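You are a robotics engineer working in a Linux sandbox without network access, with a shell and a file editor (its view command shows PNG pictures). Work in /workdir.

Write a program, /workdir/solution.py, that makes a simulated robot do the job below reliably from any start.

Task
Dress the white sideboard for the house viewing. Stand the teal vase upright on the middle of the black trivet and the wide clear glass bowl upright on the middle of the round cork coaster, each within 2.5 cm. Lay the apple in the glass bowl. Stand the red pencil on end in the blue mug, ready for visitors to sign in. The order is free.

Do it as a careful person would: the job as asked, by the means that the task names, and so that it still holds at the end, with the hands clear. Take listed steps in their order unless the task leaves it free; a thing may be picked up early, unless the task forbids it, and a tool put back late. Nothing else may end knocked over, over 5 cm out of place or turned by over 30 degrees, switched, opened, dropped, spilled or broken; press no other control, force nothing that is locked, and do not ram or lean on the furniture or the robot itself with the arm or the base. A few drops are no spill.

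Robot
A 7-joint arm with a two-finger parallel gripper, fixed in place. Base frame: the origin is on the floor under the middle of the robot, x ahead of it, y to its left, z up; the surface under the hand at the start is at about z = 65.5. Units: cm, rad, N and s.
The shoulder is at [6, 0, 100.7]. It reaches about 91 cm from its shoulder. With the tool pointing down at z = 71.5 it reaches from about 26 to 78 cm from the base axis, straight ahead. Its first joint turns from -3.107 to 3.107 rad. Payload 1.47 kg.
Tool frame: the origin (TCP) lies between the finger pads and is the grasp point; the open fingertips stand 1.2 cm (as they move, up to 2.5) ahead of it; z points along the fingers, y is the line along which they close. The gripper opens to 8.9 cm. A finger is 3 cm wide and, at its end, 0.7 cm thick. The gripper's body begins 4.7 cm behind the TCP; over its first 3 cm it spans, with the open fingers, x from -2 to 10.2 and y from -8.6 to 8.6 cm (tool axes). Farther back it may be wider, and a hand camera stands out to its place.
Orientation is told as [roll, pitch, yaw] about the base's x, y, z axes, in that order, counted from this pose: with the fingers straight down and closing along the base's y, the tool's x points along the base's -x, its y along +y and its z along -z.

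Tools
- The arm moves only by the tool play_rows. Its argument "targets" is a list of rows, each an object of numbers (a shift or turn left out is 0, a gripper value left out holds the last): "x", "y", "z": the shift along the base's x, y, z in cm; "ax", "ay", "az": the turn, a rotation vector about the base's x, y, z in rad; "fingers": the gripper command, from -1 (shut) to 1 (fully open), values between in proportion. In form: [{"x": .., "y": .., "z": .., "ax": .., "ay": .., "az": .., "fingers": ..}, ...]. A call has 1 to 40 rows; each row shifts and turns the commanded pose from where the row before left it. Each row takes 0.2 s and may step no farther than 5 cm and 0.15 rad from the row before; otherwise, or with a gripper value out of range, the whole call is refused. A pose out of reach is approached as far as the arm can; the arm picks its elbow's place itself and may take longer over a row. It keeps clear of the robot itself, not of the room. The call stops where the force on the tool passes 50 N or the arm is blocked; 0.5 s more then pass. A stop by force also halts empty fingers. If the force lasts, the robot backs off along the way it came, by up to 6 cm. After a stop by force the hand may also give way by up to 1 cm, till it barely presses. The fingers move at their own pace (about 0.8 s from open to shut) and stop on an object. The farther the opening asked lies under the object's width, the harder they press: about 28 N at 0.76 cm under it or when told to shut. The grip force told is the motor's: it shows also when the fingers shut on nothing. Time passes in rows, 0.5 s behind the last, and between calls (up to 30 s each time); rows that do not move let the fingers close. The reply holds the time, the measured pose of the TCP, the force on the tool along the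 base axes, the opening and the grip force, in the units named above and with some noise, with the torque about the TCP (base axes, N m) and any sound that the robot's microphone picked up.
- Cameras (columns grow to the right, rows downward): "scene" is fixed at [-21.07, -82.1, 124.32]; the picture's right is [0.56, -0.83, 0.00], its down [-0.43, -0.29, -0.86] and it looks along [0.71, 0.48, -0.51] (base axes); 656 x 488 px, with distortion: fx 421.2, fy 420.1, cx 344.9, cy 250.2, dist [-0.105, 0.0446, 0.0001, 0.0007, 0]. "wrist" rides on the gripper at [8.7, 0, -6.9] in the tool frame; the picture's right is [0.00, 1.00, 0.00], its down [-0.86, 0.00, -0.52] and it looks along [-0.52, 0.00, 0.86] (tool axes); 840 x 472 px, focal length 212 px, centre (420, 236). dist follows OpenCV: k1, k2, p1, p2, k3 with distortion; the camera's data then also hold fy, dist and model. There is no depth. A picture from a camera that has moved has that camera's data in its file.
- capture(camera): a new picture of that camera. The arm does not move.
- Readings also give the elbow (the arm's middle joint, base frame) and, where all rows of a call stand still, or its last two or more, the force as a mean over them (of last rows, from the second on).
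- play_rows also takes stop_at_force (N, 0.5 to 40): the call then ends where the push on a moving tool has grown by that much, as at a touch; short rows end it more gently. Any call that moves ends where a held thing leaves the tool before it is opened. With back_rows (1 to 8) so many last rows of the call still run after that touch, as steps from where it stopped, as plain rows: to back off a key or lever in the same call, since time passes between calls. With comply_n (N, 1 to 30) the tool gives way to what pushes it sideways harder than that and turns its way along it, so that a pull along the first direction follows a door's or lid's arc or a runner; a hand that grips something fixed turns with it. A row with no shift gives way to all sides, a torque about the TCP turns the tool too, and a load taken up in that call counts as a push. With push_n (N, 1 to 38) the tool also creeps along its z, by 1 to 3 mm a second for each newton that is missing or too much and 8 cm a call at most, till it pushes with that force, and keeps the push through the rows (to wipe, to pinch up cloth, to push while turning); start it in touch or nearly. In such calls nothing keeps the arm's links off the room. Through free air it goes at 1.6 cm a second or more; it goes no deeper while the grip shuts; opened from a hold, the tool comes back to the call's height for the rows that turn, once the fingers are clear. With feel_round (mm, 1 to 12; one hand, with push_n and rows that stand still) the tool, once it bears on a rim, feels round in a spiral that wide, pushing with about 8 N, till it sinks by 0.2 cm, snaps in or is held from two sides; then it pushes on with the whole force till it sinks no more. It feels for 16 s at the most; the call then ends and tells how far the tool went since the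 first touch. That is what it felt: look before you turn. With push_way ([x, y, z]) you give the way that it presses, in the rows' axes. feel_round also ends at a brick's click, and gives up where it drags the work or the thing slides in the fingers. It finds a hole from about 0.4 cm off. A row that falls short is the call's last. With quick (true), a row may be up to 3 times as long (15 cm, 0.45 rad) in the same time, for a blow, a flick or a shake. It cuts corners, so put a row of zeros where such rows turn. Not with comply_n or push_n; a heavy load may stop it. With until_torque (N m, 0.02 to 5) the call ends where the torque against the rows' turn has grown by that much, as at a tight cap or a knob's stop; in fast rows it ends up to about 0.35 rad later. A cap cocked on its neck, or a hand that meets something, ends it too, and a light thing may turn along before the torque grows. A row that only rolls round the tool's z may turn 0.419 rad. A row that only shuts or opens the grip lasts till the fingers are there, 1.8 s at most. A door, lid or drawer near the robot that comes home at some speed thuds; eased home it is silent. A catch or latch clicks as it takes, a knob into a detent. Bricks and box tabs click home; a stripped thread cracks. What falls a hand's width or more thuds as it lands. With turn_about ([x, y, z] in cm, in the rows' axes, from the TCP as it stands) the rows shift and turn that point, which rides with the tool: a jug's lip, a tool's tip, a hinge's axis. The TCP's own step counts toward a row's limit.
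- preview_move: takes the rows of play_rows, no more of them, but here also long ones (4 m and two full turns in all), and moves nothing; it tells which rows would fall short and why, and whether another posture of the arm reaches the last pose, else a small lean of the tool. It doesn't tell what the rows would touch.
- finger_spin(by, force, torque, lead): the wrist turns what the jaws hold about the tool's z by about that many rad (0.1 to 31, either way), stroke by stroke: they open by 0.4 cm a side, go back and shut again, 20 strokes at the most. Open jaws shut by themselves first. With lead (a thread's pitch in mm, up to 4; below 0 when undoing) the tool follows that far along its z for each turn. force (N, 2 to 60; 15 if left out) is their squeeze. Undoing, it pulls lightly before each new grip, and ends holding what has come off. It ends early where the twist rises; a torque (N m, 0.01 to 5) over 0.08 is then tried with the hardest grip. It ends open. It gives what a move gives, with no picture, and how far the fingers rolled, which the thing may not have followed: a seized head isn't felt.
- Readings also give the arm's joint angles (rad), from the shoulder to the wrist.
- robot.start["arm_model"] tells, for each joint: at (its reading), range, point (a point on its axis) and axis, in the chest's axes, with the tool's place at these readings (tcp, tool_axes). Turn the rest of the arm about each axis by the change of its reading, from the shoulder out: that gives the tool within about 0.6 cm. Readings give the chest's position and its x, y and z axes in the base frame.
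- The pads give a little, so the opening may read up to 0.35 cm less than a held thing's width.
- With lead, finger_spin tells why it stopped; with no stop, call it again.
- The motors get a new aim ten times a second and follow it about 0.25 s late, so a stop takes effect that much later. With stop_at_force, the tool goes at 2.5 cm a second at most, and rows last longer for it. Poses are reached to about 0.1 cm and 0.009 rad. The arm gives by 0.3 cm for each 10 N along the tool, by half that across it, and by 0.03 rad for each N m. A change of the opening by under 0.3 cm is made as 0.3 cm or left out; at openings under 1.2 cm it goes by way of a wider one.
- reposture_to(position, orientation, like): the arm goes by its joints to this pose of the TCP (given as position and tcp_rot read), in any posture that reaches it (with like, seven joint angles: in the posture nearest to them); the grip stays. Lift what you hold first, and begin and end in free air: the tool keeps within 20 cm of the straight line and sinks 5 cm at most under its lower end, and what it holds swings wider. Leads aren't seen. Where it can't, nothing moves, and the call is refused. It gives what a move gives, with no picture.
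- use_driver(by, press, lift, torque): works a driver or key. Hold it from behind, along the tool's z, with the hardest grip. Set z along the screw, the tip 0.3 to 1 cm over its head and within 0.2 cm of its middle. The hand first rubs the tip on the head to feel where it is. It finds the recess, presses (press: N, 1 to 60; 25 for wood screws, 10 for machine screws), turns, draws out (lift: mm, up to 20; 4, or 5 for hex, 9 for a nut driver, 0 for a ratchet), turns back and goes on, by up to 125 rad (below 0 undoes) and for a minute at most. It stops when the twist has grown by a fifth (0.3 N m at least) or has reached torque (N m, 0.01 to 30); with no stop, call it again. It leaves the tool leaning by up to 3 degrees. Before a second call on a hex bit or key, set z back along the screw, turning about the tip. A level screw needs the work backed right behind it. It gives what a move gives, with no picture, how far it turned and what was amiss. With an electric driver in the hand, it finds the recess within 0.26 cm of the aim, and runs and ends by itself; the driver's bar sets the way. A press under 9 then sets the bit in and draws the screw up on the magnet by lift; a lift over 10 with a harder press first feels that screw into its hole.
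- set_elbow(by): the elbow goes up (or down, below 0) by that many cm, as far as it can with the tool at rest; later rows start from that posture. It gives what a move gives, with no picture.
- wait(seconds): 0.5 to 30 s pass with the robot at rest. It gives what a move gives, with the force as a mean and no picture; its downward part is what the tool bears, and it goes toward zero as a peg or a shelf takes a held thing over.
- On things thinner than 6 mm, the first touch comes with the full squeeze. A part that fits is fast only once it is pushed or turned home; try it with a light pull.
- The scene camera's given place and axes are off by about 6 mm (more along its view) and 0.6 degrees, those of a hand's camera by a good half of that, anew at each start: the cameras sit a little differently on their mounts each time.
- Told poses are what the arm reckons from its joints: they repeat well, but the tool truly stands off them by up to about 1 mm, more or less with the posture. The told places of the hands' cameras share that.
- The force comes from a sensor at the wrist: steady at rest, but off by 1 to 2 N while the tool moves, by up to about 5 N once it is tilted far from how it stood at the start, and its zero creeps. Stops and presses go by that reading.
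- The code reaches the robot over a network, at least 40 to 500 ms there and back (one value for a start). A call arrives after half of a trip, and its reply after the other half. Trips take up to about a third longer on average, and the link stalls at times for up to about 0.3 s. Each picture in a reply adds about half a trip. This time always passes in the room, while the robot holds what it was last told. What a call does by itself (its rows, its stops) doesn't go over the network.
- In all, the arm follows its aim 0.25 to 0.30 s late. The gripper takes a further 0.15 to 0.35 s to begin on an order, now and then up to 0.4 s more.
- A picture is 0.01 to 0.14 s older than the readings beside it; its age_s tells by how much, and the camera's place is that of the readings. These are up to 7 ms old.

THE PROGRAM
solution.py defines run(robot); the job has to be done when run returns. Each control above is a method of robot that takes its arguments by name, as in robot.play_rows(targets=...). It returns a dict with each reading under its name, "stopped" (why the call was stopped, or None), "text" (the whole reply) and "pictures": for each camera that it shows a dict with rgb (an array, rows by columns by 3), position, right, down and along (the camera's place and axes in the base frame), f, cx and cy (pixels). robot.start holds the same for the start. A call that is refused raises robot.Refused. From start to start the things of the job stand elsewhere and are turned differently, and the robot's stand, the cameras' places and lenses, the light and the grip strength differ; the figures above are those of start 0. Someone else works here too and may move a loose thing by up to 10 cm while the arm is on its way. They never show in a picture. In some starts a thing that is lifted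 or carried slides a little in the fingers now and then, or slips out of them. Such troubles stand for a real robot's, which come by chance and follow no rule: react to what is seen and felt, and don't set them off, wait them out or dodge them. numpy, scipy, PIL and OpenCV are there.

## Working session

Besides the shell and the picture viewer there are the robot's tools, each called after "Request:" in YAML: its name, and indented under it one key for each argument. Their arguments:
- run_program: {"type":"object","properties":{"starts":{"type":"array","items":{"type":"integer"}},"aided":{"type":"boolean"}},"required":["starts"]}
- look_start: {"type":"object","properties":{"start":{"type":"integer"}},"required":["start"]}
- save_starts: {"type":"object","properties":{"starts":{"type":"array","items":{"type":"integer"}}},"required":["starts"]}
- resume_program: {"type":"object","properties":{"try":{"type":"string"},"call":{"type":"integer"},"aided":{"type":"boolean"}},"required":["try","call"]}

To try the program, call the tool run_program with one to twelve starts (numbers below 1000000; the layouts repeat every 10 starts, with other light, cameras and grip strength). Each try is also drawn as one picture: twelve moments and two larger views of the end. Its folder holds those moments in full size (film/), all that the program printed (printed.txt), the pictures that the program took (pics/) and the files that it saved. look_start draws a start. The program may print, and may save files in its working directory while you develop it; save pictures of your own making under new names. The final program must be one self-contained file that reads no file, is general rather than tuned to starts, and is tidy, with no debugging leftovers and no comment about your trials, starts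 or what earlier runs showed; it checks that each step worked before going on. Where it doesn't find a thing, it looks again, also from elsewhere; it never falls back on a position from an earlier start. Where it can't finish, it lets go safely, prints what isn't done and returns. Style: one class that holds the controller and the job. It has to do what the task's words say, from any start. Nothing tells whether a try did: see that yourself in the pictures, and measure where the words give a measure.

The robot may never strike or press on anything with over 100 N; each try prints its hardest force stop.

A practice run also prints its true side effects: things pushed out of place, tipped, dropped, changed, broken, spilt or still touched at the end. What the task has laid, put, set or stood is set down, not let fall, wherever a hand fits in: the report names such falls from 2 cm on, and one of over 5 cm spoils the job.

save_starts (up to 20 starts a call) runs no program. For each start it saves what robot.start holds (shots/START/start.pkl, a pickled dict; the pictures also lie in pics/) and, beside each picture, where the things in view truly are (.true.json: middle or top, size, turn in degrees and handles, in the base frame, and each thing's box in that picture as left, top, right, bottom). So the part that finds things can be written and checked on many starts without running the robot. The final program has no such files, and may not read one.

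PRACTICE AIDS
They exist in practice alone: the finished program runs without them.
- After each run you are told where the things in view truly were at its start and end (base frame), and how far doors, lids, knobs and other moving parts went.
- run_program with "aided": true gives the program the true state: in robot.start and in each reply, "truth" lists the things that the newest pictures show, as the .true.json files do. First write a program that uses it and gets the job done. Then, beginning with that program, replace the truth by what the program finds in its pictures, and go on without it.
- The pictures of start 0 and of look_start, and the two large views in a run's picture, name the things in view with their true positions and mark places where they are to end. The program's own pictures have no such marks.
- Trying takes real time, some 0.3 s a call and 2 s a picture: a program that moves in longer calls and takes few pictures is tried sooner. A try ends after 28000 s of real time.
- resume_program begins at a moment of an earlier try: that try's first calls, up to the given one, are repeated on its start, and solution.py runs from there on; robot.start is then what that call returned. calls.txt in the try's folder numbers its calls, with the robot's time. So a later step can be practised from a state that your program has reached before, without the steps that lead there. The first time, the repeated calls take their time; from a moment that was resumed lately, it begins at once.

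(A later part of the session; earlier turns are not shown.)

Request:
run_program:
  starts: [1,3,4,5,6,7,8,9]
  aided: true

```text
start 1: the program ran to its end; ended at 253 s after 133 calls; force stops 0; side effects: none; picture: runs/006_start1/film.png
truly, at the start (base frame, cm): teal vase middle [58.5, -42.6, 76.0], turned -167.0 degrees; trivet top [36.5, -21.7, 67.3], turned -30.0 degrees; glass candle bowl middle [41.6, 47.1, 69.5], turned 73.0 degrees; coaster top [66.5, 39.1, 66.1], turned 170.0 degrees; apple middle [45.8, 25.8, 68.8], turned -90.0 degrees; pencil middle [31.1, 21.7, 65.9], turned 47.0 degrees; mug middle [64.4, -25.7, 70.2], turned 175.0 degrees
truly, at the end (base frame, cm): teal vase middle [36.4, -21.8, 77.8], turned -163.0 degrees; trivet top [36.5, -21.7, 67.3], turned -30.0 degrees; glass candle bowl middle [66.5, 39.1, 70.1], turned 82.0 degrees; apple middle [66.4, 39.1, 69.8], turned -91.0 degrees; pencil middle [68.1, -25.7, 73.4], turned 8.0 degrees; mug middle [64.4, -25.7, 70.2], turned 175.0 degrees; lid middle [49.0, 9.4, 77.9], turned 180.0 degrees; candle tin middle [49.0, 9.4, 71.9], turned 180.0 degrees; coaster middle [66.5, 39.1, 65.8], turned 170.0 degrees
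 [ 1.35  0.68 -2.28  2.37  0.67  1.31 -1.68]
   * pic 41 call 121 vase [36.4, -21.8, 77.8] tilt 0 z [67.3, 88.3] 
  route [[35.0, -22.0, 98.0], [45.0, -39.0, 97.0]] [ 45.04 -39.    97.07   0.     0.     0.55] 0.0s
  route [[45.0, -39.0, 97.0], [50.0, -3.0, 98.0]] [49.87 -3.   97.76  0.    0.    0.4 ] 0.1s
  route [[50.0, -3.0, 98.0], [45.0, 33.0, 97.0]] [45.04 33.   97.07  0.    0.    0.55] 0.1s
.................................................................................................................................................................................................................................................................................................................................................................................................................................................................................................................................................................................................................................................................................................................................................................................................................................................................................................................................................................................................................................................................................................................................................................................................................................................................................................................................................................................................................................................................................................................................................................................................................................................................................................................................................................................................................................................................................................................................................................................................................................................................................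...................................................................................................

start 3: the program ran to its end; ended at 228 s after 139 calls; force stops 0; side effects: none; picture: runs/006_start3/film.png
truly, at the start (base frame, cm): teal vase middle [74.5, 16.5, 76.0], turned -103.0 degrees; trivet top [42.5, 12.1, 67.3], turned -75.0 degrees; glass candle bowl middle [13.4, 75.1, 69.5], turned 146.0 degrees; coaster top [44.0, 60.3, 66.1], turned 28.0 degrees; apple middle [13.1, 54.7, 68.8], turned 168.0 degrees; pencil middle [24.0, 25.6, 65.9], turned -114.0 degrees; mug middle [61.3, 38.1, 70.2], turned 159.0 degrees; lid middle [36.2, 40.2, 77.9], turned -135.0 degrees; candle tin middle [36.2, 40.2, 71.9], turned -135.0 degrees
truly, at the end (base frame, cm): teal vase middle [42.6, 11.9, 77.8], turned -114.0 degrees; trivet top [42.5, 12.1, 67.3], turned -75.0 degrees; glass candle bowl middle [43.9, 60.4, 70.1], turned 136.0 degrees; coaster top [44.0, 60.3, 66.1], turned 28.0 degrees; apple middle [43.9, 60.4, 69.8], turned 175.0 degrees; pencil middle [64.2, 36.1, 73.3], turned -49.0 degrees; mug middle [61.3, 38.1, 70.2], turned 159.0 degrees; lid middle [36.2, 40.2, 77.9], turned -135.0 degrees; candle tin middle [36.2, 40.2, 71.9], turned -135.0 degrees; coaster middle [44.0, 60.3, 65.8], turned 28.0 degrees
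 0.2 -0.1] q [-0.43 -0.56  0.88  2.37  0.14  1.09 -1.84]
   * pic 42 call 127 vase [42.6, 11.9, 77.8] tilt 0 z [67.3, 88.3] 
  route [[41.0, 15.0, 98.0], [66.0, 4.0, 97.0]] [66.5   4.27 97.07  0.79  0.    0.55] 0.0s
  route [[66.0, 4.0, 97.0], [41.0, 30.0, 97.0]] [41.04 29.73 97.07  0.79  0.    0.55] 0.1s
  route [[41.0, 30.0, 97.0], [16.0, 55.0, 97.0]] [15.58 55.18 97.07  0.79  0.    0.55] 0.0s
.................................................................................................................................................................................................................................................................................................................................................................................................................................................................................................................................................................................................................................................................................................................................................................................................................................................................................................................................................................................................................................................................................................................................................................................................................................................................................................................................................................................................................................................................................................................................................................................................................................................................................................................................................................................................................................................................................................................................................................................................................................................................................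...................................................................................................

start 4: the program ran to its end; ended at 295 s after 147 calls; force stops 0; side effects: none; picture: runs/006_start4/film.png
truly, at the start (base frame, cm): teal vase middle [75.1, -10.6, 76.0], turned 100.0 degrees; trivet top [44.0, -14.4, 67.3], turned 175.0 degrees; glass candle bowl middle [59.4, 58.4, 69.5], turned -127.0 degrees; coaster top [54.7, 41.8, 66.1], turned -47.0 degrees; apple middle [38.6, 54.9, 68.8], turned 155.0 degrees; pencil middle [39.6, 12.8, 65.9], turned -49.0 degrees; mug middle [78.5, 4.3, 70.2], turned -128.0 degrees; lid middle [59.0, 18.4, 77.9], turned 180.0 degrees; coaster middle [54.7, 41.8, 65.8], turned -47.0 degrees; candle tin middle [59.0, 18.4, 71.9], turned 180.0 degrees
truly, at the end (base frame, cm): teal vase middle [44.0, -14.4, 77.8], turned 104.0 degrees; trivet top [44.0, -14.4, 67.3], turned 175.0 degrees; glass candle bowl middle [54.6, 42.0, 70.1], turned -133.0 degrees; coaster top [54.7, 41.8, 66.1], turned -47.0 degrees; apple middle [54.6, 42.0, 69.8], turned 155.0 degrees; pencil middle [81.5, 5.8, 73.4], turned 7.0 degrees; mug middle [78.5, 4.3, 70.2], turned -128.0 degrees; lid middle [59.0, 18.4, 77.9], turned 180.0 degrees; coaster middle [54.7, 41.8, 65.8], turned -47.0 degrees; candle tin middle [59.0, 18.4, 71.9], turned 180.0 degrees
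truly, parts that move: white sideboard upper dining drawer slides from 0 (shut) to 320 (open) mm: 0 at the start, 0 to 0 on the way, 0 at the end; sliding sideboard door slides from 0 (shut) to 390 (open) mm: 0 at the start, 0 to 0 on the way, 0 at the end
 q [ 0.11 -0.41 -0.37  2.39 -0.27  1.02  0.78]
   * pic 44 call 135 vase [44.0, -14.4, 77.8] tilt 0 z [67.3, 88.3] 
  route [[43.0, -13.0, 98.0], [55.0, -29.0, 97.0]] [ 55.04 -29.    97.07   0.     0.     0.55] 0.1s
  route [[55.0, -29.0, 97.0], [55.0, 7.0, 97.0]] [55.04  7.   97.07  0.    0.    0.55] 0.1s
  route [[55.0, 7.0, 97.0], [55.0, 43.0, 97.0]] [55.04 43.   97.07  0.    0.    0.55] 0.0s
...............................................................................................................................................................................................................................................................................................................................................................................................................................................................................................................................................................................................................................................................................................................................................................................................................................................................................................................................................................................................................................................................................................................................................................................................................................................................................................................................................................................................................................................................................................................................................................................................................................................................................................................................................................................................................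.....................................................................................................................................................................................................................................................................................................................................................................

start 5: the program ran to its end; ended at 199 s after 134 calls; force stops 0; side effects: none; picture: runs/006_start5/film.png
truly, at the start (base frame, cm): teal vase middle [73.3, 27.3, 76.0], turned -133.0 degrees; trivet top [44.9, 16.8, 67.3], turned -7.0 degrees; glass candle bowl middle [9.4, 81.1, 69.5], turned 65.0 degrees; apple middle [5.3, 49.1, 68.8], turned -163.0 degrees; pencil middle [14.5, 47.7, 65.9], turned -136.0 degrees; mug middle [40.0, 56.8, 70.2], turned 67.0 degrees; trivet middle [44.9, 16.8, 66.4], turned -7.0 degrees; lid middle [30.5, 45.8, 77.9], turned -135.0 degrees; small dish middle [56.7, 3.4, 67.0], turned -135.0 degrees; candle tin middle [30.5, 45.8, 71.9], turned -135.0 degrees
truly, at the end (base frame, cm): teal vase middle [44.9, 17.0, 77.8], turned -132.0 degrees; trivet top [44.9, 16.8, 67.3], turned -7.0 degrees; glass candle bowl middle [13.7, 62.7, 70.1], turned 62.0 degrees; apple middle [13.7, 62.7, 69.9], turned -170.0 degrees; pencil middle [29.2, 68.2, 65.9], turned -42.0 degrees; mug middle [40.1, 56.6, 70.2], turned 65.0 degrees; coaster middle [14.0, 62.5, 65.8], turned -75.0 degrees; lid middle [30.5, 45.8, 77.9], turned -135.0 degrees
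0.3  0.1] q [ 0.39 -0.45  0.13  2.51 -0.16  0.84  0.73]
   * pic 41 call 123 vase [44.9, 17.0, 77.8] tilt 0 z [67.3, 88.3] 
  route [[41.0, 17.0, 98.0], [52.0, 18.0, 97.0]] [52.35 18.41 97.07  0.79  0.    0.55] 0.1s
  route [[52.0, 18.0, 97.0], [27.0, 44.0, 97.0]] [26.9  43.87 97.07  0.79  0.    0.55] 0.1s
  route [[27.0, 44.0, 97.0], [1.0, 69.0, 97.0]] [ 1.44 69.32 97.07  0.79  0.    0.55] 0.1s
.................................................................................................................................................................................................................................................................................................................................................................................................................................................................................................................................................................................................................................................................................................................................................................................................................................................................................................................................................................................................................................................................................................................................................................................................................................................................................................................................................................................................................................................................................................................................................................................................................................................................................................................................................................................................................................................................................................................................................................................................................................................................................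...................................................................................................

start 6: the program ran to its end; ended at 218 s after 135 calls; force stops 0; side effects: none; picture: runs/006_start6/film.png
truly, at the start (base frame, cm): teal vase middle [72.7, -19.6, 76.0], turned 42.0 degrees; trivet top [48.3, -16.3, 67.3], turned -5.0 degrees; glass candle bowl middle [46.5, 58.6, 69.5], turned -178.0 degrees; coaster top [54.0, 35.5, 66.1], turned -9.0 degrees; apple middle [40.5, 25.1, 68.8], turned 35.0 degrees; pencil middle [33.6, -4.6, 65.9], turned -100.0 degrees; mug middle [68.5, 0.7, 70.2], turned 2.0 degrees; trivet middle [48.3, -16.3, 66.4], turned -5.0 degrees; small dish middle [49.1, -32.5, 67.0], turned 180.0 degrees
truly, at the end (base frame, cm): teal vase middle [48.4, -16.4, 77.8], turned 37.0 degrees; trivet top [48.3, -16.3, 67.3], turned -5.0 degrees; glass candle bowl middle [54.1, 35.5, 70.1], turned 179.0 degrees; coaster top [54.0, 35.5, 66.1], turned -9.0 degrees; apple middle [54.2, 35.7, 70.0], turned 32.0 degrees; pencil middle [67.0, 2.5, 73.2], turned -107.0 degrees; mug middle [68.5, 0.7, 70.2], turned 2.0 degrees; coaster middle [54.0, 35.5, 65.8], turned -9.0 degrees
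truly, parts that move: white sideboard upper dining drawer slides from 0 (shut) to 320 (open) mm: 0 at the start, 0 to 0 on the way, 0 at the end; sliding sideboard door slides from 0 (shut) to 390 (open) mm: 0 at the start, 0 to 0 on the way, 0 at the end; white sideboard upper lounge drawer slides from 0 (shut) to 320 (open) mm: 0 at the start, 0 to 0 on the way, 0 at the end
 [ 0.39 -0.51 -0.53  2.54 -0.79  0.85 -1.9 ]
   * pic 41 call 122 vase [48.4, -16.4, 77.8] tilt 0 z [67.3, 88.3] 
  route [[45.0, -12.0, 97.0], [50.0, -14.0, 97.0]] [ 50.04 -14.    97.07   0.     0.     0.55] 0.1s
  route [[50.0, -14.0, 97.0], [50.0, 22.0, 97.0]] [50.04 22.   97.07  0.    0.    0.55] 0.1s
  route [[50.0, 22.0, 97.0], [50.0, 58.0, 97.0]] [50.04 58.   97.07  0.    0.    0.55] 0.0s
...................................................................................................................................................................................................................................................................................................................................................................................................................................................................................................................................................................................................................................................................................................................................................................................................................................................................................................................................................................................................................................................................................................................................................................................................................................................................................................................................................................................................................................................................................................................................................................................................................................................................................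.................................................................................................................................................................................................................................................................................................................................................................................................................................................................................................

start 7: the program ran to its end; ended at 211 s after 132 calls; force stops 0; side effects: none; picture: runs/006_start7/film.png
truly, at the start (base frame, cm): teal vase middle [72.4, -26.8, 76.0], turned 100.0 degrees; trivet top [37.2, -24.2, 67.3], turned 15.0 degrees; glass candle bowl middle [49.3, 23.1, 69.5], turned 121.0 degrees; coaster top [70.6, 35.9, 66.1], turned 36.0 degrees; apple middle [41.2, 45.4, 68.8], turned -172.0 degrees; pencil middle [38.8, 23.7, 65.9], turned 90.0 degrees; mug middle [64.9, 8.0, 70.2], turned 167.0 degrees; lid middle [47.4, 6.0, 77.9], turned 180.0 degrees; candle tin middle [47.4, 6.0, 71.9], turned 180.0 degrees
truly, at the end (base frame, cm): teal vase middle [37.1, -24.3, 77.8], turned 99.0 degrees; trivet top [37.2, -24.2, 67.3], turned 15.0 degrees; glass candle bowl middle [70.6, 35.9, 70.1], turned 121.0 degrees; apple middle [70.9, 36.1, 70.0], turned -166.0 degrees; pencil middle [66.6, 9.5, 73.3], turned 88.0 degrees; mug middle [64.9, 8.0, 70.2], turned 167.0 degrees; coaster middle [70.6, 35.9, 65.8], turned 36.0 degrees
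truly, parts that move: white sideboard upper dining drawer slides from 0 (shut) to 320 (open) mm: 0 at the start, 0 to 0 on the way, 0 at the end; sliding sideboard door slides from 0 (shut) to 390 (open) mm: 0 at the start, 0 to 0 on the way, 0 at the end; white sideboard upper lounge drawer slides from 0 (shut) to 320 (open) mm: 0 at the start, 0 to 0 on the way, 0 at the end
 [-0.38 -0.28 -0.72  2.36  0.45  1.13 -1.93]
   * pic 41 call 121 vase [37.1, -24.3, 77.8] tilt 0 z [67.3, 88.3] 
  route [[32.0, -28.0, 96.0], [50.0, -24.0, 97.0]] [ 50.04 -24.    97.07   0.     0.     0.55] 0.0s
  route [[50.0, -24.0, 97.0], [50.0, 12.0, 97.0]] [50.04 12.   97.07  0.    0.    0.55] 0.1s
  route [[50.0, 12.0, 97.0], [50.0, 48.0, 97.0]] [50.04 48.   97.07  0.    0.    0.55] 0.1s
...................................................................................................................................................................................................................................................................................................................................................................................................................................................................................................................................................................................................................................................................................................................................................................................................................................................................................................................................................................................................................................................................................................................................................................................................................................................................................................................................................................................................................................................................................................................................................................................................................................................................................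.................................................................................................................................................................................................................................................................................................................................................................................................................................................................................................

start 8: the program ran to its end; ended at 212 s after 136 calls; force stops 0; side effects: none; picture: runs/006_start8/film.png
truly, at the start (base frame, cm): teal vase middle [69.9, 32.0, 76.0], turned -170.0 degrees; trivet top [48.8, 18.7, 67.3], turned -114.0 degrees; glass candle bowl middle [11.3, 72.7, 69.5], turned -7.0 degrees; coaster top [30.5, 57.3, 66.1], turned -145.0 degrees; apple middle [18.7, 42.2, 68.8], turned 2.0 degrees; pencil middle [34.0, 23.3, 65.9], turned -132.0 degrees; mug middle [50.5, 46.8, 70.2], turned 111.0 degrees; trivet middle [48.8, 18.7, 66.4], turned -114.0 degrees; lid middle [36.8, 38.2, 77.9], turned -135.0 degrees; small dish middle [62.9, -4.2, 67.0], turned -135.0 degrees
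truly, at the end (base frame, cm): teal vase middle [48.9, 18.7, 77.8], turned -173.0 degrees; trivet top [48.8, 18.7, 67.3], turned -114.0 degrees; glass candle bowl middle [30.8, 57.2, 70.1], turned -10.0 degrees; coaster top [30.5, 57.3, 66.1], turned -145.0 degrees; apple middle [30.8, 57.2, 69.8], turned -4.0 degrees; pencil middle [50.1, 46.7, 73.4], turned 122.0 degrees; mug middle [50.5, 46.8, 70.2], turned 111.0 degrees; coaster middle [30.5, 57.3, 65.8], turned -145.0 degrees
truly, parts that move: sliding sideboard door slides from 0 (shut) to 390 (open) mm: 0 at the start, 0 to 0 on the way, 0 at the end
0.7 -0.5] q [ 0.93 -0.23 -0.34  2.29 -0.41  0.93  1.19]
   * pic 41 call 124 vase [48.9, 18.7, 77.8] tilt 0 z [67.3, 88.3] 
  route [[46.0, 20.0, 98.0], [60.0, 18.0, 97.0]] [60.13 17.71 97.07  0.79  0.    0.55] 0.1s
  route [[60.0, 18.0, 97.0], [35.0, 43.0, 97.0]] [34.68 43.16 97.07  0.79  0.    0.55] 0.0s
  route [[35.0, 43.0, 97.0], [9.0, 69.0, 97.0]] [ 9.22 68.62 97.07  0.79  0.    0.55] 0.1s
...............................................................................................................................................................................................................................................................................................................................................................................................................................................................................................................................................................................................................................................................................................................................................................................................................................................................................................................................................................................................................................................................................................................................................................................................................................................................................................................................................................................................................................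.....................................................................................................................................................................................................................................................................................................................................................................................................................................................................................................................................................................................................................................................................................................................................................

start 9: the program ran to its end; ended at 240 s after 136 calls; force stops 0; side effects: none; picture: runs/006_start9/film.png
truly, at the start (base frame, cm): teal vase middle [56.7, -46.3, 76.0], turned -3.0 degrees; trivet top [33.5, -31.3, 67.3], turned 70.0 degrees; glass candle bowl middle [65.7, 42.3, 69.5], turned 42.0 degrees; coaster top [64.0, 11.1, 66.1], turned -178.0 degrees; apple middle [39.3, 22.9, 68.8], turned 125.0 degrees; pencil middle [29.9, 10.7, 65.9], turned 38.0 degrees; mug middle [64.8, -16.6, 70.2], turned 120.0 degrees; lid middle [49.0, -1.1, 77.9], turned 180.0 degrees; candle tin middle [49.0, -1.1, 71.9], turned 180.0 degrees
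truly, at the end (base frame, cm): teal vase middle [33.5, -31.3, 77.8], turned -5.0 degrees; trivet top [33.5, -31.3, 67.3], turned 70.0 degrees; glass candle bowl middle [64.3, 11.8, 70.1], turned 57.0 degrees; apple middle [64.3, 11.9, 69.7], turned 130.0 degrees; pencil middle [66.9, -16.7, 73.3], turned 48.0 degrees; mug middle [64.8, -16.6, 70.2], turned 120.0 degrees; lid middle [49.0, -1.1, 77.9], turned 180.0 degrees; coaster middle [64.0, 11.1, 65.8], turned -178.0 degrees; candle tin middle [49.0, -1.1, 71.9], turned 180.0 degrees
truly, parts that move: sliding sideboard door slides from 0 (shut) to 390 (open) mm: 0 at the start, 0 to 0 on the way, 0 at the end
 [-0.22 -0.39 -0.65  2.33 -0.15  1.02 -0.71]
   * pic 42 call 124 vase [33.5, -31.3, 77.8] tilt 0 z [67.3, 88.3] 
  route [[32.0, -31.0, 98.0], [45.0, -39.0, 97.0]] [ 45.04 -39.    97.07   0.     0.     0.55] 0.0s
  route [[45.0, -39.0, 97.0], [50.0, -3.0, 98.0]] [49.87 -3.   97.76  0.    0.    0.4 ] 0.1s
  route [[50.0, -3.0, 98.0], [45.0, 33.0, 97.0]] [45.04 33.   97.07  0.    0.    0.55] 0.0s
......................................................................................................................................................................................................................................................................................................................................................................................................................................................................................................................................................................................................................................................................................................................................................................................................................................................................................................................................................................................................................................................................................................................................................................................................................................................................................................................................................................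..............................................................................................................................................................................................................................................................................................................................................................................................................................................................................................................................................................................................................................................................................................................................................................................................................
```

```bash
cd /workdir && ls && cat build.sh && cat src/10_head.py src/20_vision.py
```

```text
__pycache__
base.py
build.sh
dev.py
geo.py
kin.py
pics
runs
shots
solution.py
src
start0
t_plan.py
t_top.py
viz
#!/bin/bash
# usage: build.sh final | truth | dev
cd /workdir
cat src/*.py > solution.py
if [ "$1" != final ]; then
  echo "USE_TRUTH = $([ "$1" = truth ] && echo True || echo False)" >> solution.py
  echo 'TRACE = "pick put route glide feel grip best_grasp".split()' >> solution.py
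  cat dev.py >> solution.py
fi
python3 -m py_compile solution.py
"""Dress the sideboard: vase on the trivet, bowl on the coaster, apple in the bowl, pencil in the mug.

Lengths are in cm and angles in rad.  A tool pose is (x, y, z, heading, roll, pitch): the heading is
the bearing of the hand's camera side, the pitch leans the fingers toward that side and the roll leans
them to its left.  Every thing is a solid of revolution, placed by its foot and its axis.
"""
from itertools import product
from types import SimpleNamespace

import cv2
import numpy as np
from scipy.spatial.transform import Rotation

UP = np.array([0.0, 0.0, 1.0])
TOP_Z = 65.5
TOP_HALF = np.array([25.0, 60.0])
WALL_GAP = 1.0
PEDESTAL = np.array([[-14.0, -14.0, 0.0], [16.5, 21.5, 74.0]])
FULL_OPENING = 8.9
CAMERA_PLACE = np.array([8.7, 0.0, -6.9])
CAMERA_SIGHT = np.array([-0.52, 0.0, 0.855])

# Outlines as (radius, height), from the foot up.
OUTLINE = {name: np.array(points, float) for name, points in {
    "vase": [(3.0, 0), (5.3, 5.0), (5.35, 6.5), (5.05, 12.0), (4.6, 13.2), (2.0, 16.8), (2.1, 21.0)],
    "mug": [(3.6, 0), (3.9, 0.6), (3.9, 9.5)],
    "trivet": [(9.0, 1.0), (9.0, 1.8)],
    "coaster": [(5.0, 0), (5.0, 0.6)],
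    "apple": [(1.9, 0), (3.0, 0.9), (3.6, 2.3), (3.75, 3.6), (3.5, 5.0), (2.9, 6.0), (2.1, 6.5)],
    "tin": [(5.8, 0), (6.15, 0.6), (6.15, 9.0), (5.3, 10.8), (5.3, 13.1)],
    "bowl": [(3.2, 0), (4.6, 1.2), (5.6, 3.0), (5.88, 4.5), (5.7, 6.0), (5.2, 7.95)],
    "dish": [(2.0, 0), (3.55, 2.9)],
    "pencil": [(0.4, 0), (0.4, 17.2)],
}.items()}
HEIGHT = {name: outline[-1, 1] for name, outline in OUTLINE.items()}
MUG_HANDLE = 3.8

# For each thing to move: where it goes, how far above that thing's foot it comes to rest, the opening
# to take it with, the openings that tell a good hold, and the opening to let it go with.
JOB = {
    "vase": SimpleNamespace(goal="trivet", rest=1.8, opening=8.0, held=(3.2, 5.0), release=7.0),
    "bowl": SimpleNamespace(goal="coaster", rest=0.6, opening=4.0, held=(0.1, 1.8), release=3.0),
    "apple": SimpleNamespace(goal="bowl", rest=0.7, opening=FULL_OPENING, held=(5.8, 8.0), release=7.9),
    "pencil": SimpleNamespace(goal="mug", rest=1.0, opening=3.5, held=(0.3, 1.2), release=3.0),
}
HOVER = 11.0
CARRY = 3.0
PENCIL_LEAN = 0.2
APPLE_BITE = 0.4
BOWL_BITE = 2.8
BOWL_SLOPE = 0.28


def unit(vector):
    return vector / np.maximum(np.linalg.norm(vector, axis=-1, keepdims=True), 1e-9)


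def wrap(angle):
    return (angle + np.pi) % (2 * np.pi) - np.pi


def level(bearing):
    """Level unit vectors with these bearings."""
    return np.stack([np.cos(bearing), np.sin(bearing), np.zeros_like(bearing)], axis=-1)


def tool_axes(poses):
    """The tool's x, y and z axes, as columns, at each pose."""
    angles = poses[..., 3:] * [1, 1, -1]
    return Rotation.from_euler("ZXY", angles).as_matrix() * [1, -1, -1]


def from_tool(poses, points):
    """Points of the tool frame in the base frame, for each pose."""
    return poses[..., None, :3] + points @ np.swapaxes(tool_axes(poses), -1, -2)


def moved(poses, back=0.0, up=0.0):
    """The poses drawn back along the fingers and raised."""
    result = poses.copy()
    result[..., :3] += up * UP - back * tool_axes(poses)[..., 2]
    return result


def frame_about(axis):
    """Rows of an orthonormal frame whose last is this axis."""
    first = unit(np.cross(np.eye(3)[np.argmin(np.abs(axis))], axis))
    return np.array([first, np.cross(axis, first), axis])


def rings(name, thing, around=16, spacing=1.5):
    """Points on a thing's surface, ring by ring from the foot up."""
    outline = OUTLINE[name]
    heights = np.union1d(outline[:, 1], np.arange(outline[0, 1], HEIGHT[name], spacing))
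    radii = np.interp(heights, outline[:, 1], outline[:, 0])
    circle = level(np.linspace(0, 2 * np.pi, around, endpoint=False))
    local = radii[:, None, None] * circle + heights[:, None, None] * UP
    return thing.foot + local @ frame_about(thing.axis)


def tip_reach(opening):
    """How far the fingertips stand ahead of the TCP."""
    return np.interp(opening, [0, 1.5, 4.0, 6.0, 7.5, 8.9], [2.5, 2.55, 2.45, 2.15, 1.8, 1.2])


def hand_boxes(opening):
    """The fingers and the rest of the hand, as boxes of (x, y, z) ranges in the tool frame."""
    tip, inner = tip_reach(opening), opening / 2
    elbow = np.interp(opening, [0, 4.0, 7.5, 8.9], [5.3, 7.1, 8.4, 8.7])
    fingers = [((-1.55, 1.55), (inner, inner + 0.7), (tip - 1.1, tip)),
               ((-1.55, 1.55), (inner, inner + 1.35), (tip - 4.3, tip - 1.1)),
               ((-1.5, 1.5), (inner - 0.3, inner + 2.2), (tip - 6.2, tip - 4.3))]
    links = [((-0.8, 0.8), (inner + 1.0, elbow), (tip - 9.0, tip - 6.0))]
    body = [((-2.8, 2.8), (-5.2, 5.2), (-10.0, -4.7)), ((-3.8, 3.8), (-5.0, 5.0), (-15.0, -10.0)),
            ((-6.0, -3.0), (-1.9, 1.9), (-12.0, -8.2)), ((7.3, 11.0), (-2.0, 2.0), (-10.2, -6.7))]
    fingers, links = (side + [(x, (-y[1], -y[0]), z) for x, y, z in side] for side in (fingers, links))
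    return fingers, links + body


def box_points(boxes, spacing=2.6):
    """A grid of points through each box."""
    return np.array([point for box in boxes for point in product(
        *(np.linspace(low, high, 2 + int((high - low) / spacing)) for low, high in box))])


def project(view, points):
    """Pixel places of points in a view; far outside it for those behind the camera."""
    local = (points - view.position) @ view.axes.T
    depth = local[..., 2:]
    return np.where(depth > 0.5, view.centre + view.focal * local[..., :2] / np.maximum(depth, 0.5), -1e4)


def sample(image, pixels):
    """The image's values at a two-dimensional array of pixel places; zero outside."""
    return cv2.remap(image, pixels.astype(np.float32), None, cv2.INTER_LINEAR)
```

```bash
cd /workdir && cat src/30_class.py
```

```text
class SideboardDresser:
    """Finds the things with the hand's camera, plans the hand's way among them and does the job."""

    def __init__(self, robot):
        self.robot = robot
        model, chest = robot.start["arm_model"], np.array(robot.start["chest position"])
        self.arm = SimpleNamespace(
            at=np.array(model["at"]), limits=np.array(model["range"]).T, points=model["point"] + chest,
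            axes=unit(np.array(model["axis"])), tcp=model["tcp"] + chest, tool=np.array(model["tool_axes"]).T)
        self.top = None
        self.things = {}
        self.load = None
        self.read(robot.start)

    # ---- The arm's geometry

    def bearing(self, points):
        """The bearing of points as seen from the shoulder."""
        offset = points[..., :2] - self.arm.points[0, :2]
        return np.arctan2(offset[..., 1], offset[..., 0])

    def forward(self, joints):
        """TCP, tool axes, joint points and joint axes for each row of joint angles."""
        turn, shift = np.tile(np.eye(3), (len(joints), 1, 1)), np.zeros((len(joints), 3))
        points, axes = [], []
        for point, axis, change in zip(self.arm.points, self.arm.axes, (joints - self.arm.at).T):
            points.append(turn @ point + shift)
            axes.append(turn @ axis)
            turn = turn @ Rotation.from_rotvec(np.outer(change, axis)).as_matrix()
            shift = points[-1] - turn @ point
        return turn @ self.arm.tcp + shift, turn @ self.arm.tool, np.stack(points, 1), np.stack(axes, 1)

    def inverse(self, poses):
        """Elbow-up joint angles for each pose, and the room they leave to the arm's limits."""
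        bearing, wanted = self.bearing(poses), tool_axes(poses)
        joints = np.tile([0.0, 0.4, 0.0, 1.7, 0.0, 1.1, 0.0], (len(poses), 1))
        joints[:, 0], joints[:, 6] = bearing, bearing - poses[:, 3]
        joints[:, 5] -= poses[:, 5] * np.cos(joints[:, 6])
        for step in range(24):
            tcp, tool, points, axes = self.forward(joints)
            twist = Rotation.from_matrix(wanted @ tool.transpose(0, 2, 1)).as_rotvec()
            error = np.hstack([(poses[:, :3] - tcp) / 30, twist])
            jacobian = np.concatenate([np.cross(axes, tcp[:, None] - points) / 30, axes], axis=2)
            ease = -joints * [0, 0, 0.4, 0, 0.2, 0, 0] * (step < 18)
            rest = error - np.einsum("nj,njk->nk", ease, jacobian)
            gram = jacobian.transpose(0, 2, 1) @ jacobian + 1e-3 * np.eye(6)
            change = ease + (jacobian @ np.linalg.solve(gram, rest[..., None]))[..., 0]
            joints += change / np.maximum(np.abs(change).max(axis=1, keepdims=True) / 0.4, 1)
        low = np.maximum(self.arm.limits[0] + 0.2, [-9, -9, -9, 0.7, -9, -1.4, -9])
        room = np.minimum(joints - low, self.arm.limits[1] - 0.2 - joints).min(axis=1)
        return joints, np.where(np.linalg.norm(error, axis=1) < 0.01, room, -1.0)

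    # ---- Clearance

    def on_top(self, points):
        """Points along the sideboard top's depth (toward the wall) and length, from its middle."""
        return (points[..., :2] - self.top.middle) @ self.top.axes.T

    def inset(self, points):
        """How far points lie inside the edges of the sideboard's top."""
        return (TOP_HALF - np.abs(self.on_top(points))).min(axis=-1)

    def gaps(self, points, skip=()):
        """Distance from points to the wall, the pedestal and the things."""
        gap = np.maximum(PEDESTAL[0] - points, points - PEDESTAL[1]).max(axis=-1)
        if self.top:
            gap = np.minimum(gap, TOP_HALF[0] + WALL_GAP - self.on_top(points)[..., 0])
        for name, thing in self.things.items():
            if name in skip or (self.load and name == self.load.name):
                continue
            offset = points - thing.foot
            height = offset @ thing.axis
            radius = np.sqrt(np.maximum(np.einsum("...k,...k", offset, offset) - height ** 2, 0))
            side = radius - np.interp(height, OUTLINE[name][:, 1], OUTLINE[name][:, 0])
            side -= MUG_HANDLE * (name == "mug")
            end = np.maximum(height - HEIGHT[name], -height)
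            gap = np.minimum(gap, np.where((side > 0) & (end > 0), np.hypot(side, end), np.maximum(side, end)))
        return gap

    def hand_gap(self, poses, opening, touching=()):
        """Least gap round the hand at each pose.  The fingers may be at the top and the things named."""
        fingers, body = (from_tool(poses, box_points(boxes)) for boxes in hand_boxes(opening))
        gap = np.minimum(self.gaps(body), body[..., 2] - TOP_Z).min(axis=-1)
        return np.minimum(gap, self.gaps(fingers, touching).min(axis=-1))

    def arm_gap(self, joints):
        """Least gap round the forearm and the wrist in each posture."""
        _, _, points, axes = self.forward(joints)
        links = [(points[:, 4] - back * axes[:, 4], 6.0) for back in (0, 7, 14, 21, 28)]
        links += [(points[:, 6] - back * axes[:, 6], 5.0) for back in (0, 5, 10)]
        return np.min([np.minimum(self.gaps(ball), ball[:, 2] - TOP_Z) - radius for ball, radius in links], axis=0)

    def effort(self, poses, opening, touching=(), backs=(0.0, 4.0, HOVER)):
        """How awkward it is to bring the hand to each pose along its fingers; infinite where it can't be."""
        gap = np.min([self.hand_gap(moved(poses, back), opening, touching) for back in backs], axis=0)
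        room, free = np.full(len(poses), -1.0), np.flatnonzero(gap > 0.3)
        if len(free):
            joints, near = self.inverse(poses[free])
            room[free] = np.minimum(near, self.inverse(moved(poses[free], backs[-1]))[1])
            gap[free] = np.minimum(gap[free], self.arm_gap(joints))
        cost = 3 * np.clip(1 - gap / 2.5, 0, None) ** 2 + 2 * np.clip(1 - room / 0.4, 0, None) ** 2
        return np.where((gap > 0.3) & (room > 0), cost, np.inf)

    def route(self, goal):
        """Corners of a clear way to the goal, or None.  A load is kept low and over the top."""
        start = self.pose
        aside = np.cross(UP, unit((goal - start)[:3] * [1, 1, 0] + 1e-6))
        detours = [(0.5, 0)] + list(product((0.25, 0.5, 0.75), (-24, -15, -8, 8, 15, 24)))
        ways = []
        for lift, (part, offset) in product((0, 2, 4, 7, 11, 16, 24, 32), detours):
            way = start + np.array([0, 0, part, 1, 1])[:, None] * (goal - start)
            way[1:4, 2] = np.maximum(way[1:4, 2], min(start[2], goal[2]) + lift)
            way[2, :3] += offset * aside
            ways.append(way)
        ways = np.array(ways)
        legs = np.diff(ways, axis=1)
        lengths = np.linalg.norm(legs * [1, 1, 1, 10, 10, 10], axis=2)
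        plain = lengths.sum(axis=1)
        if self.load:
            plain = plain + 0.15 * (lengths[:, 1:3].sum(axis=1) + 20) * (ways[:, 2, 2] - min(start[2], goal[2]))
        ends = self.way_gap(np.array([start, goal]))
        best, best_cost = None, np.inf
        for index in np.argsort(plain):
            if plain[index] >= best_cost:
                break
            poses = np.vstack([np.linspace(a, b, 2 + int(length / 2))[1:]
                               for a, b, length in zip(ways[index], ways[index, 1:], lengths[index])])
            gap = self.way_gap(poses)
            cost = plain[index] + 6 * np.sum(np.clip((2.5 if self.load else 4.0) - gap, 0, None) ** 2)
            if self.load:
                cost += 2 * np.sum(np.clip(6 - self.inset(poses), 0, None))
            if gap.min() < min(0.8, ends.min() - 0.2) or cost >= best_cost:
                continue
            joints, room = self.inverse(poses)
            if room.min() > min(0, room[0]) - 0.1 and self.arm_gap(joints).min() > 0:
                best, best_cost = ways[index], cost
        if best is None:
            return None
        straight = np.linalg.norm(np.cross((best[2] - best[1])[:3], (best[3] - best[2])[:3])) < 1e-3
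        return best[[1, 3, 4]] if straight else best[1:]

    def way_gap(self, poses):
        """Least gap round the hand and its load at each pose."""
        gap = self.hand_gap(poses, self.opening)
        if self.load:
            load = from_tool(poses, rings(self.load.name, self.load).reshape(-1, 3))
            gap = np.minimum(gap, self.gaps(load).min(axis=-1))
        return gap

    # ---- Moving

    def read(self, reply):
        """Takes in the readings of a reply and tells why the call was stopped, if it was."""
        self.joints = np.array(reply["joint angles"])
        self.opening = reply["gripper_width"]
        self.force = np.array(reply["ft_force"])
        position = np.array(reply["position"])
        tool = Rotation.from_euler("xyz", reply["tcp_rot"]).as_matrix() * [-1, 1, -1]
        heading, roll, pitch = Rotation.from_matrix(tool * [1, -1, -1]).as_euler("ZXY")
        near = self.bearing(position) - self.joints[6] - self.joints[4] * np.cos(self.joints[5])
        self.pose = np.r_[position, near + wrap(heading - near), roll, -pitch]
        return reply["stopped"]

    def play(self, poses, **options):
        """Plays one row for each step between the poses."""
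        tools = tool_axes(poses)
        turns = Rotation.from_matrix(tools[1:] @ tools[:-1].transpose(0, 2, 1)).as_rotvec()
        steps = np.hstack([np.diff(poses[:, :3], axis=0), turns]).tolist()
        rows = [dict(zip(("x", "y", "z", "ax", "ay", "az"), step)) for step in steps]
        return self.read(self.robot.play_rows(targets=rows, **options))

    def glide(self, goal):
        """Goes straight to a pose, easing in and out, and tells whether it got there."""
        stride, turn = (2.0, 0.07) if self.load else (3.0, 0.09)
        change = goal - self.pose
        rows = max(np.linalg.norm(change[:3]) / stride, np.abs(change[3:]).sum() / turn)
        if rows < 0.03:
            return True
        calls = int(rows // 36) + 1
        for part in np.linspace(self.pose, goal, calls + 1)[1:]:
            share = np.linspace(0, 1, int(rows / calls) + 4)[:, None]
            if self.play(self.pose + share ** 2 * (3 - 2 * share) * (part - self.pose)):
                return False
        return np.linalg.norm((goal - self.pose) * [1, 1, 1, 10, 10, 10]) < 1.0

    def feel(self, goal, stride, force):
        """Creeps straight to a pose and tells whether it touched something on the way."""
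        rows = int(np.linalg.norm((goal - self.pose)[:3]) / stride) + 1
        poses = np.linspace(self.pose, goal, rows + 1)
        return any(self.play(poses[first:first + 41], stop_at_force=force) for first in range(0, rows, 40))

    def travel(self, goal):
        """Goes to a pose by a clear way and tells whether it got there."""
        corners = self.route(goal)
        return corners is not None and all(self.glide(corner) for corner in corners)

    def grip(self, opening):
        command = float(np.clip(2 * opening / FULL_OPENING - 1, -1, 1))
        self.read(self.robot.play_rows(targets=[{"fingers": command}]))

    def straighten_elbow(self):
        """Brings the arm to the elbow-up posture that the plans count on, if the hand is in free air."""
        joints, room = self.inverse(self.pose[None])
        if np.abs(joints[0] - self.joints).max() < 0.35 or room[0] < 0 or self.pose[2] < TOP_Z + 30:
            return
        orientation = Rotation.from_matrix(tool_axes(self.pose) * [-1, 1, -1]).as_euler("xyz")
        try:
            self.read(self.robot.reposture_to(position=self.pose[:3].tolist(), orientation=orientation.tolist(),
                                              like=joints[0].tolist()))
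        except self.robot.Refused:
            pass
```

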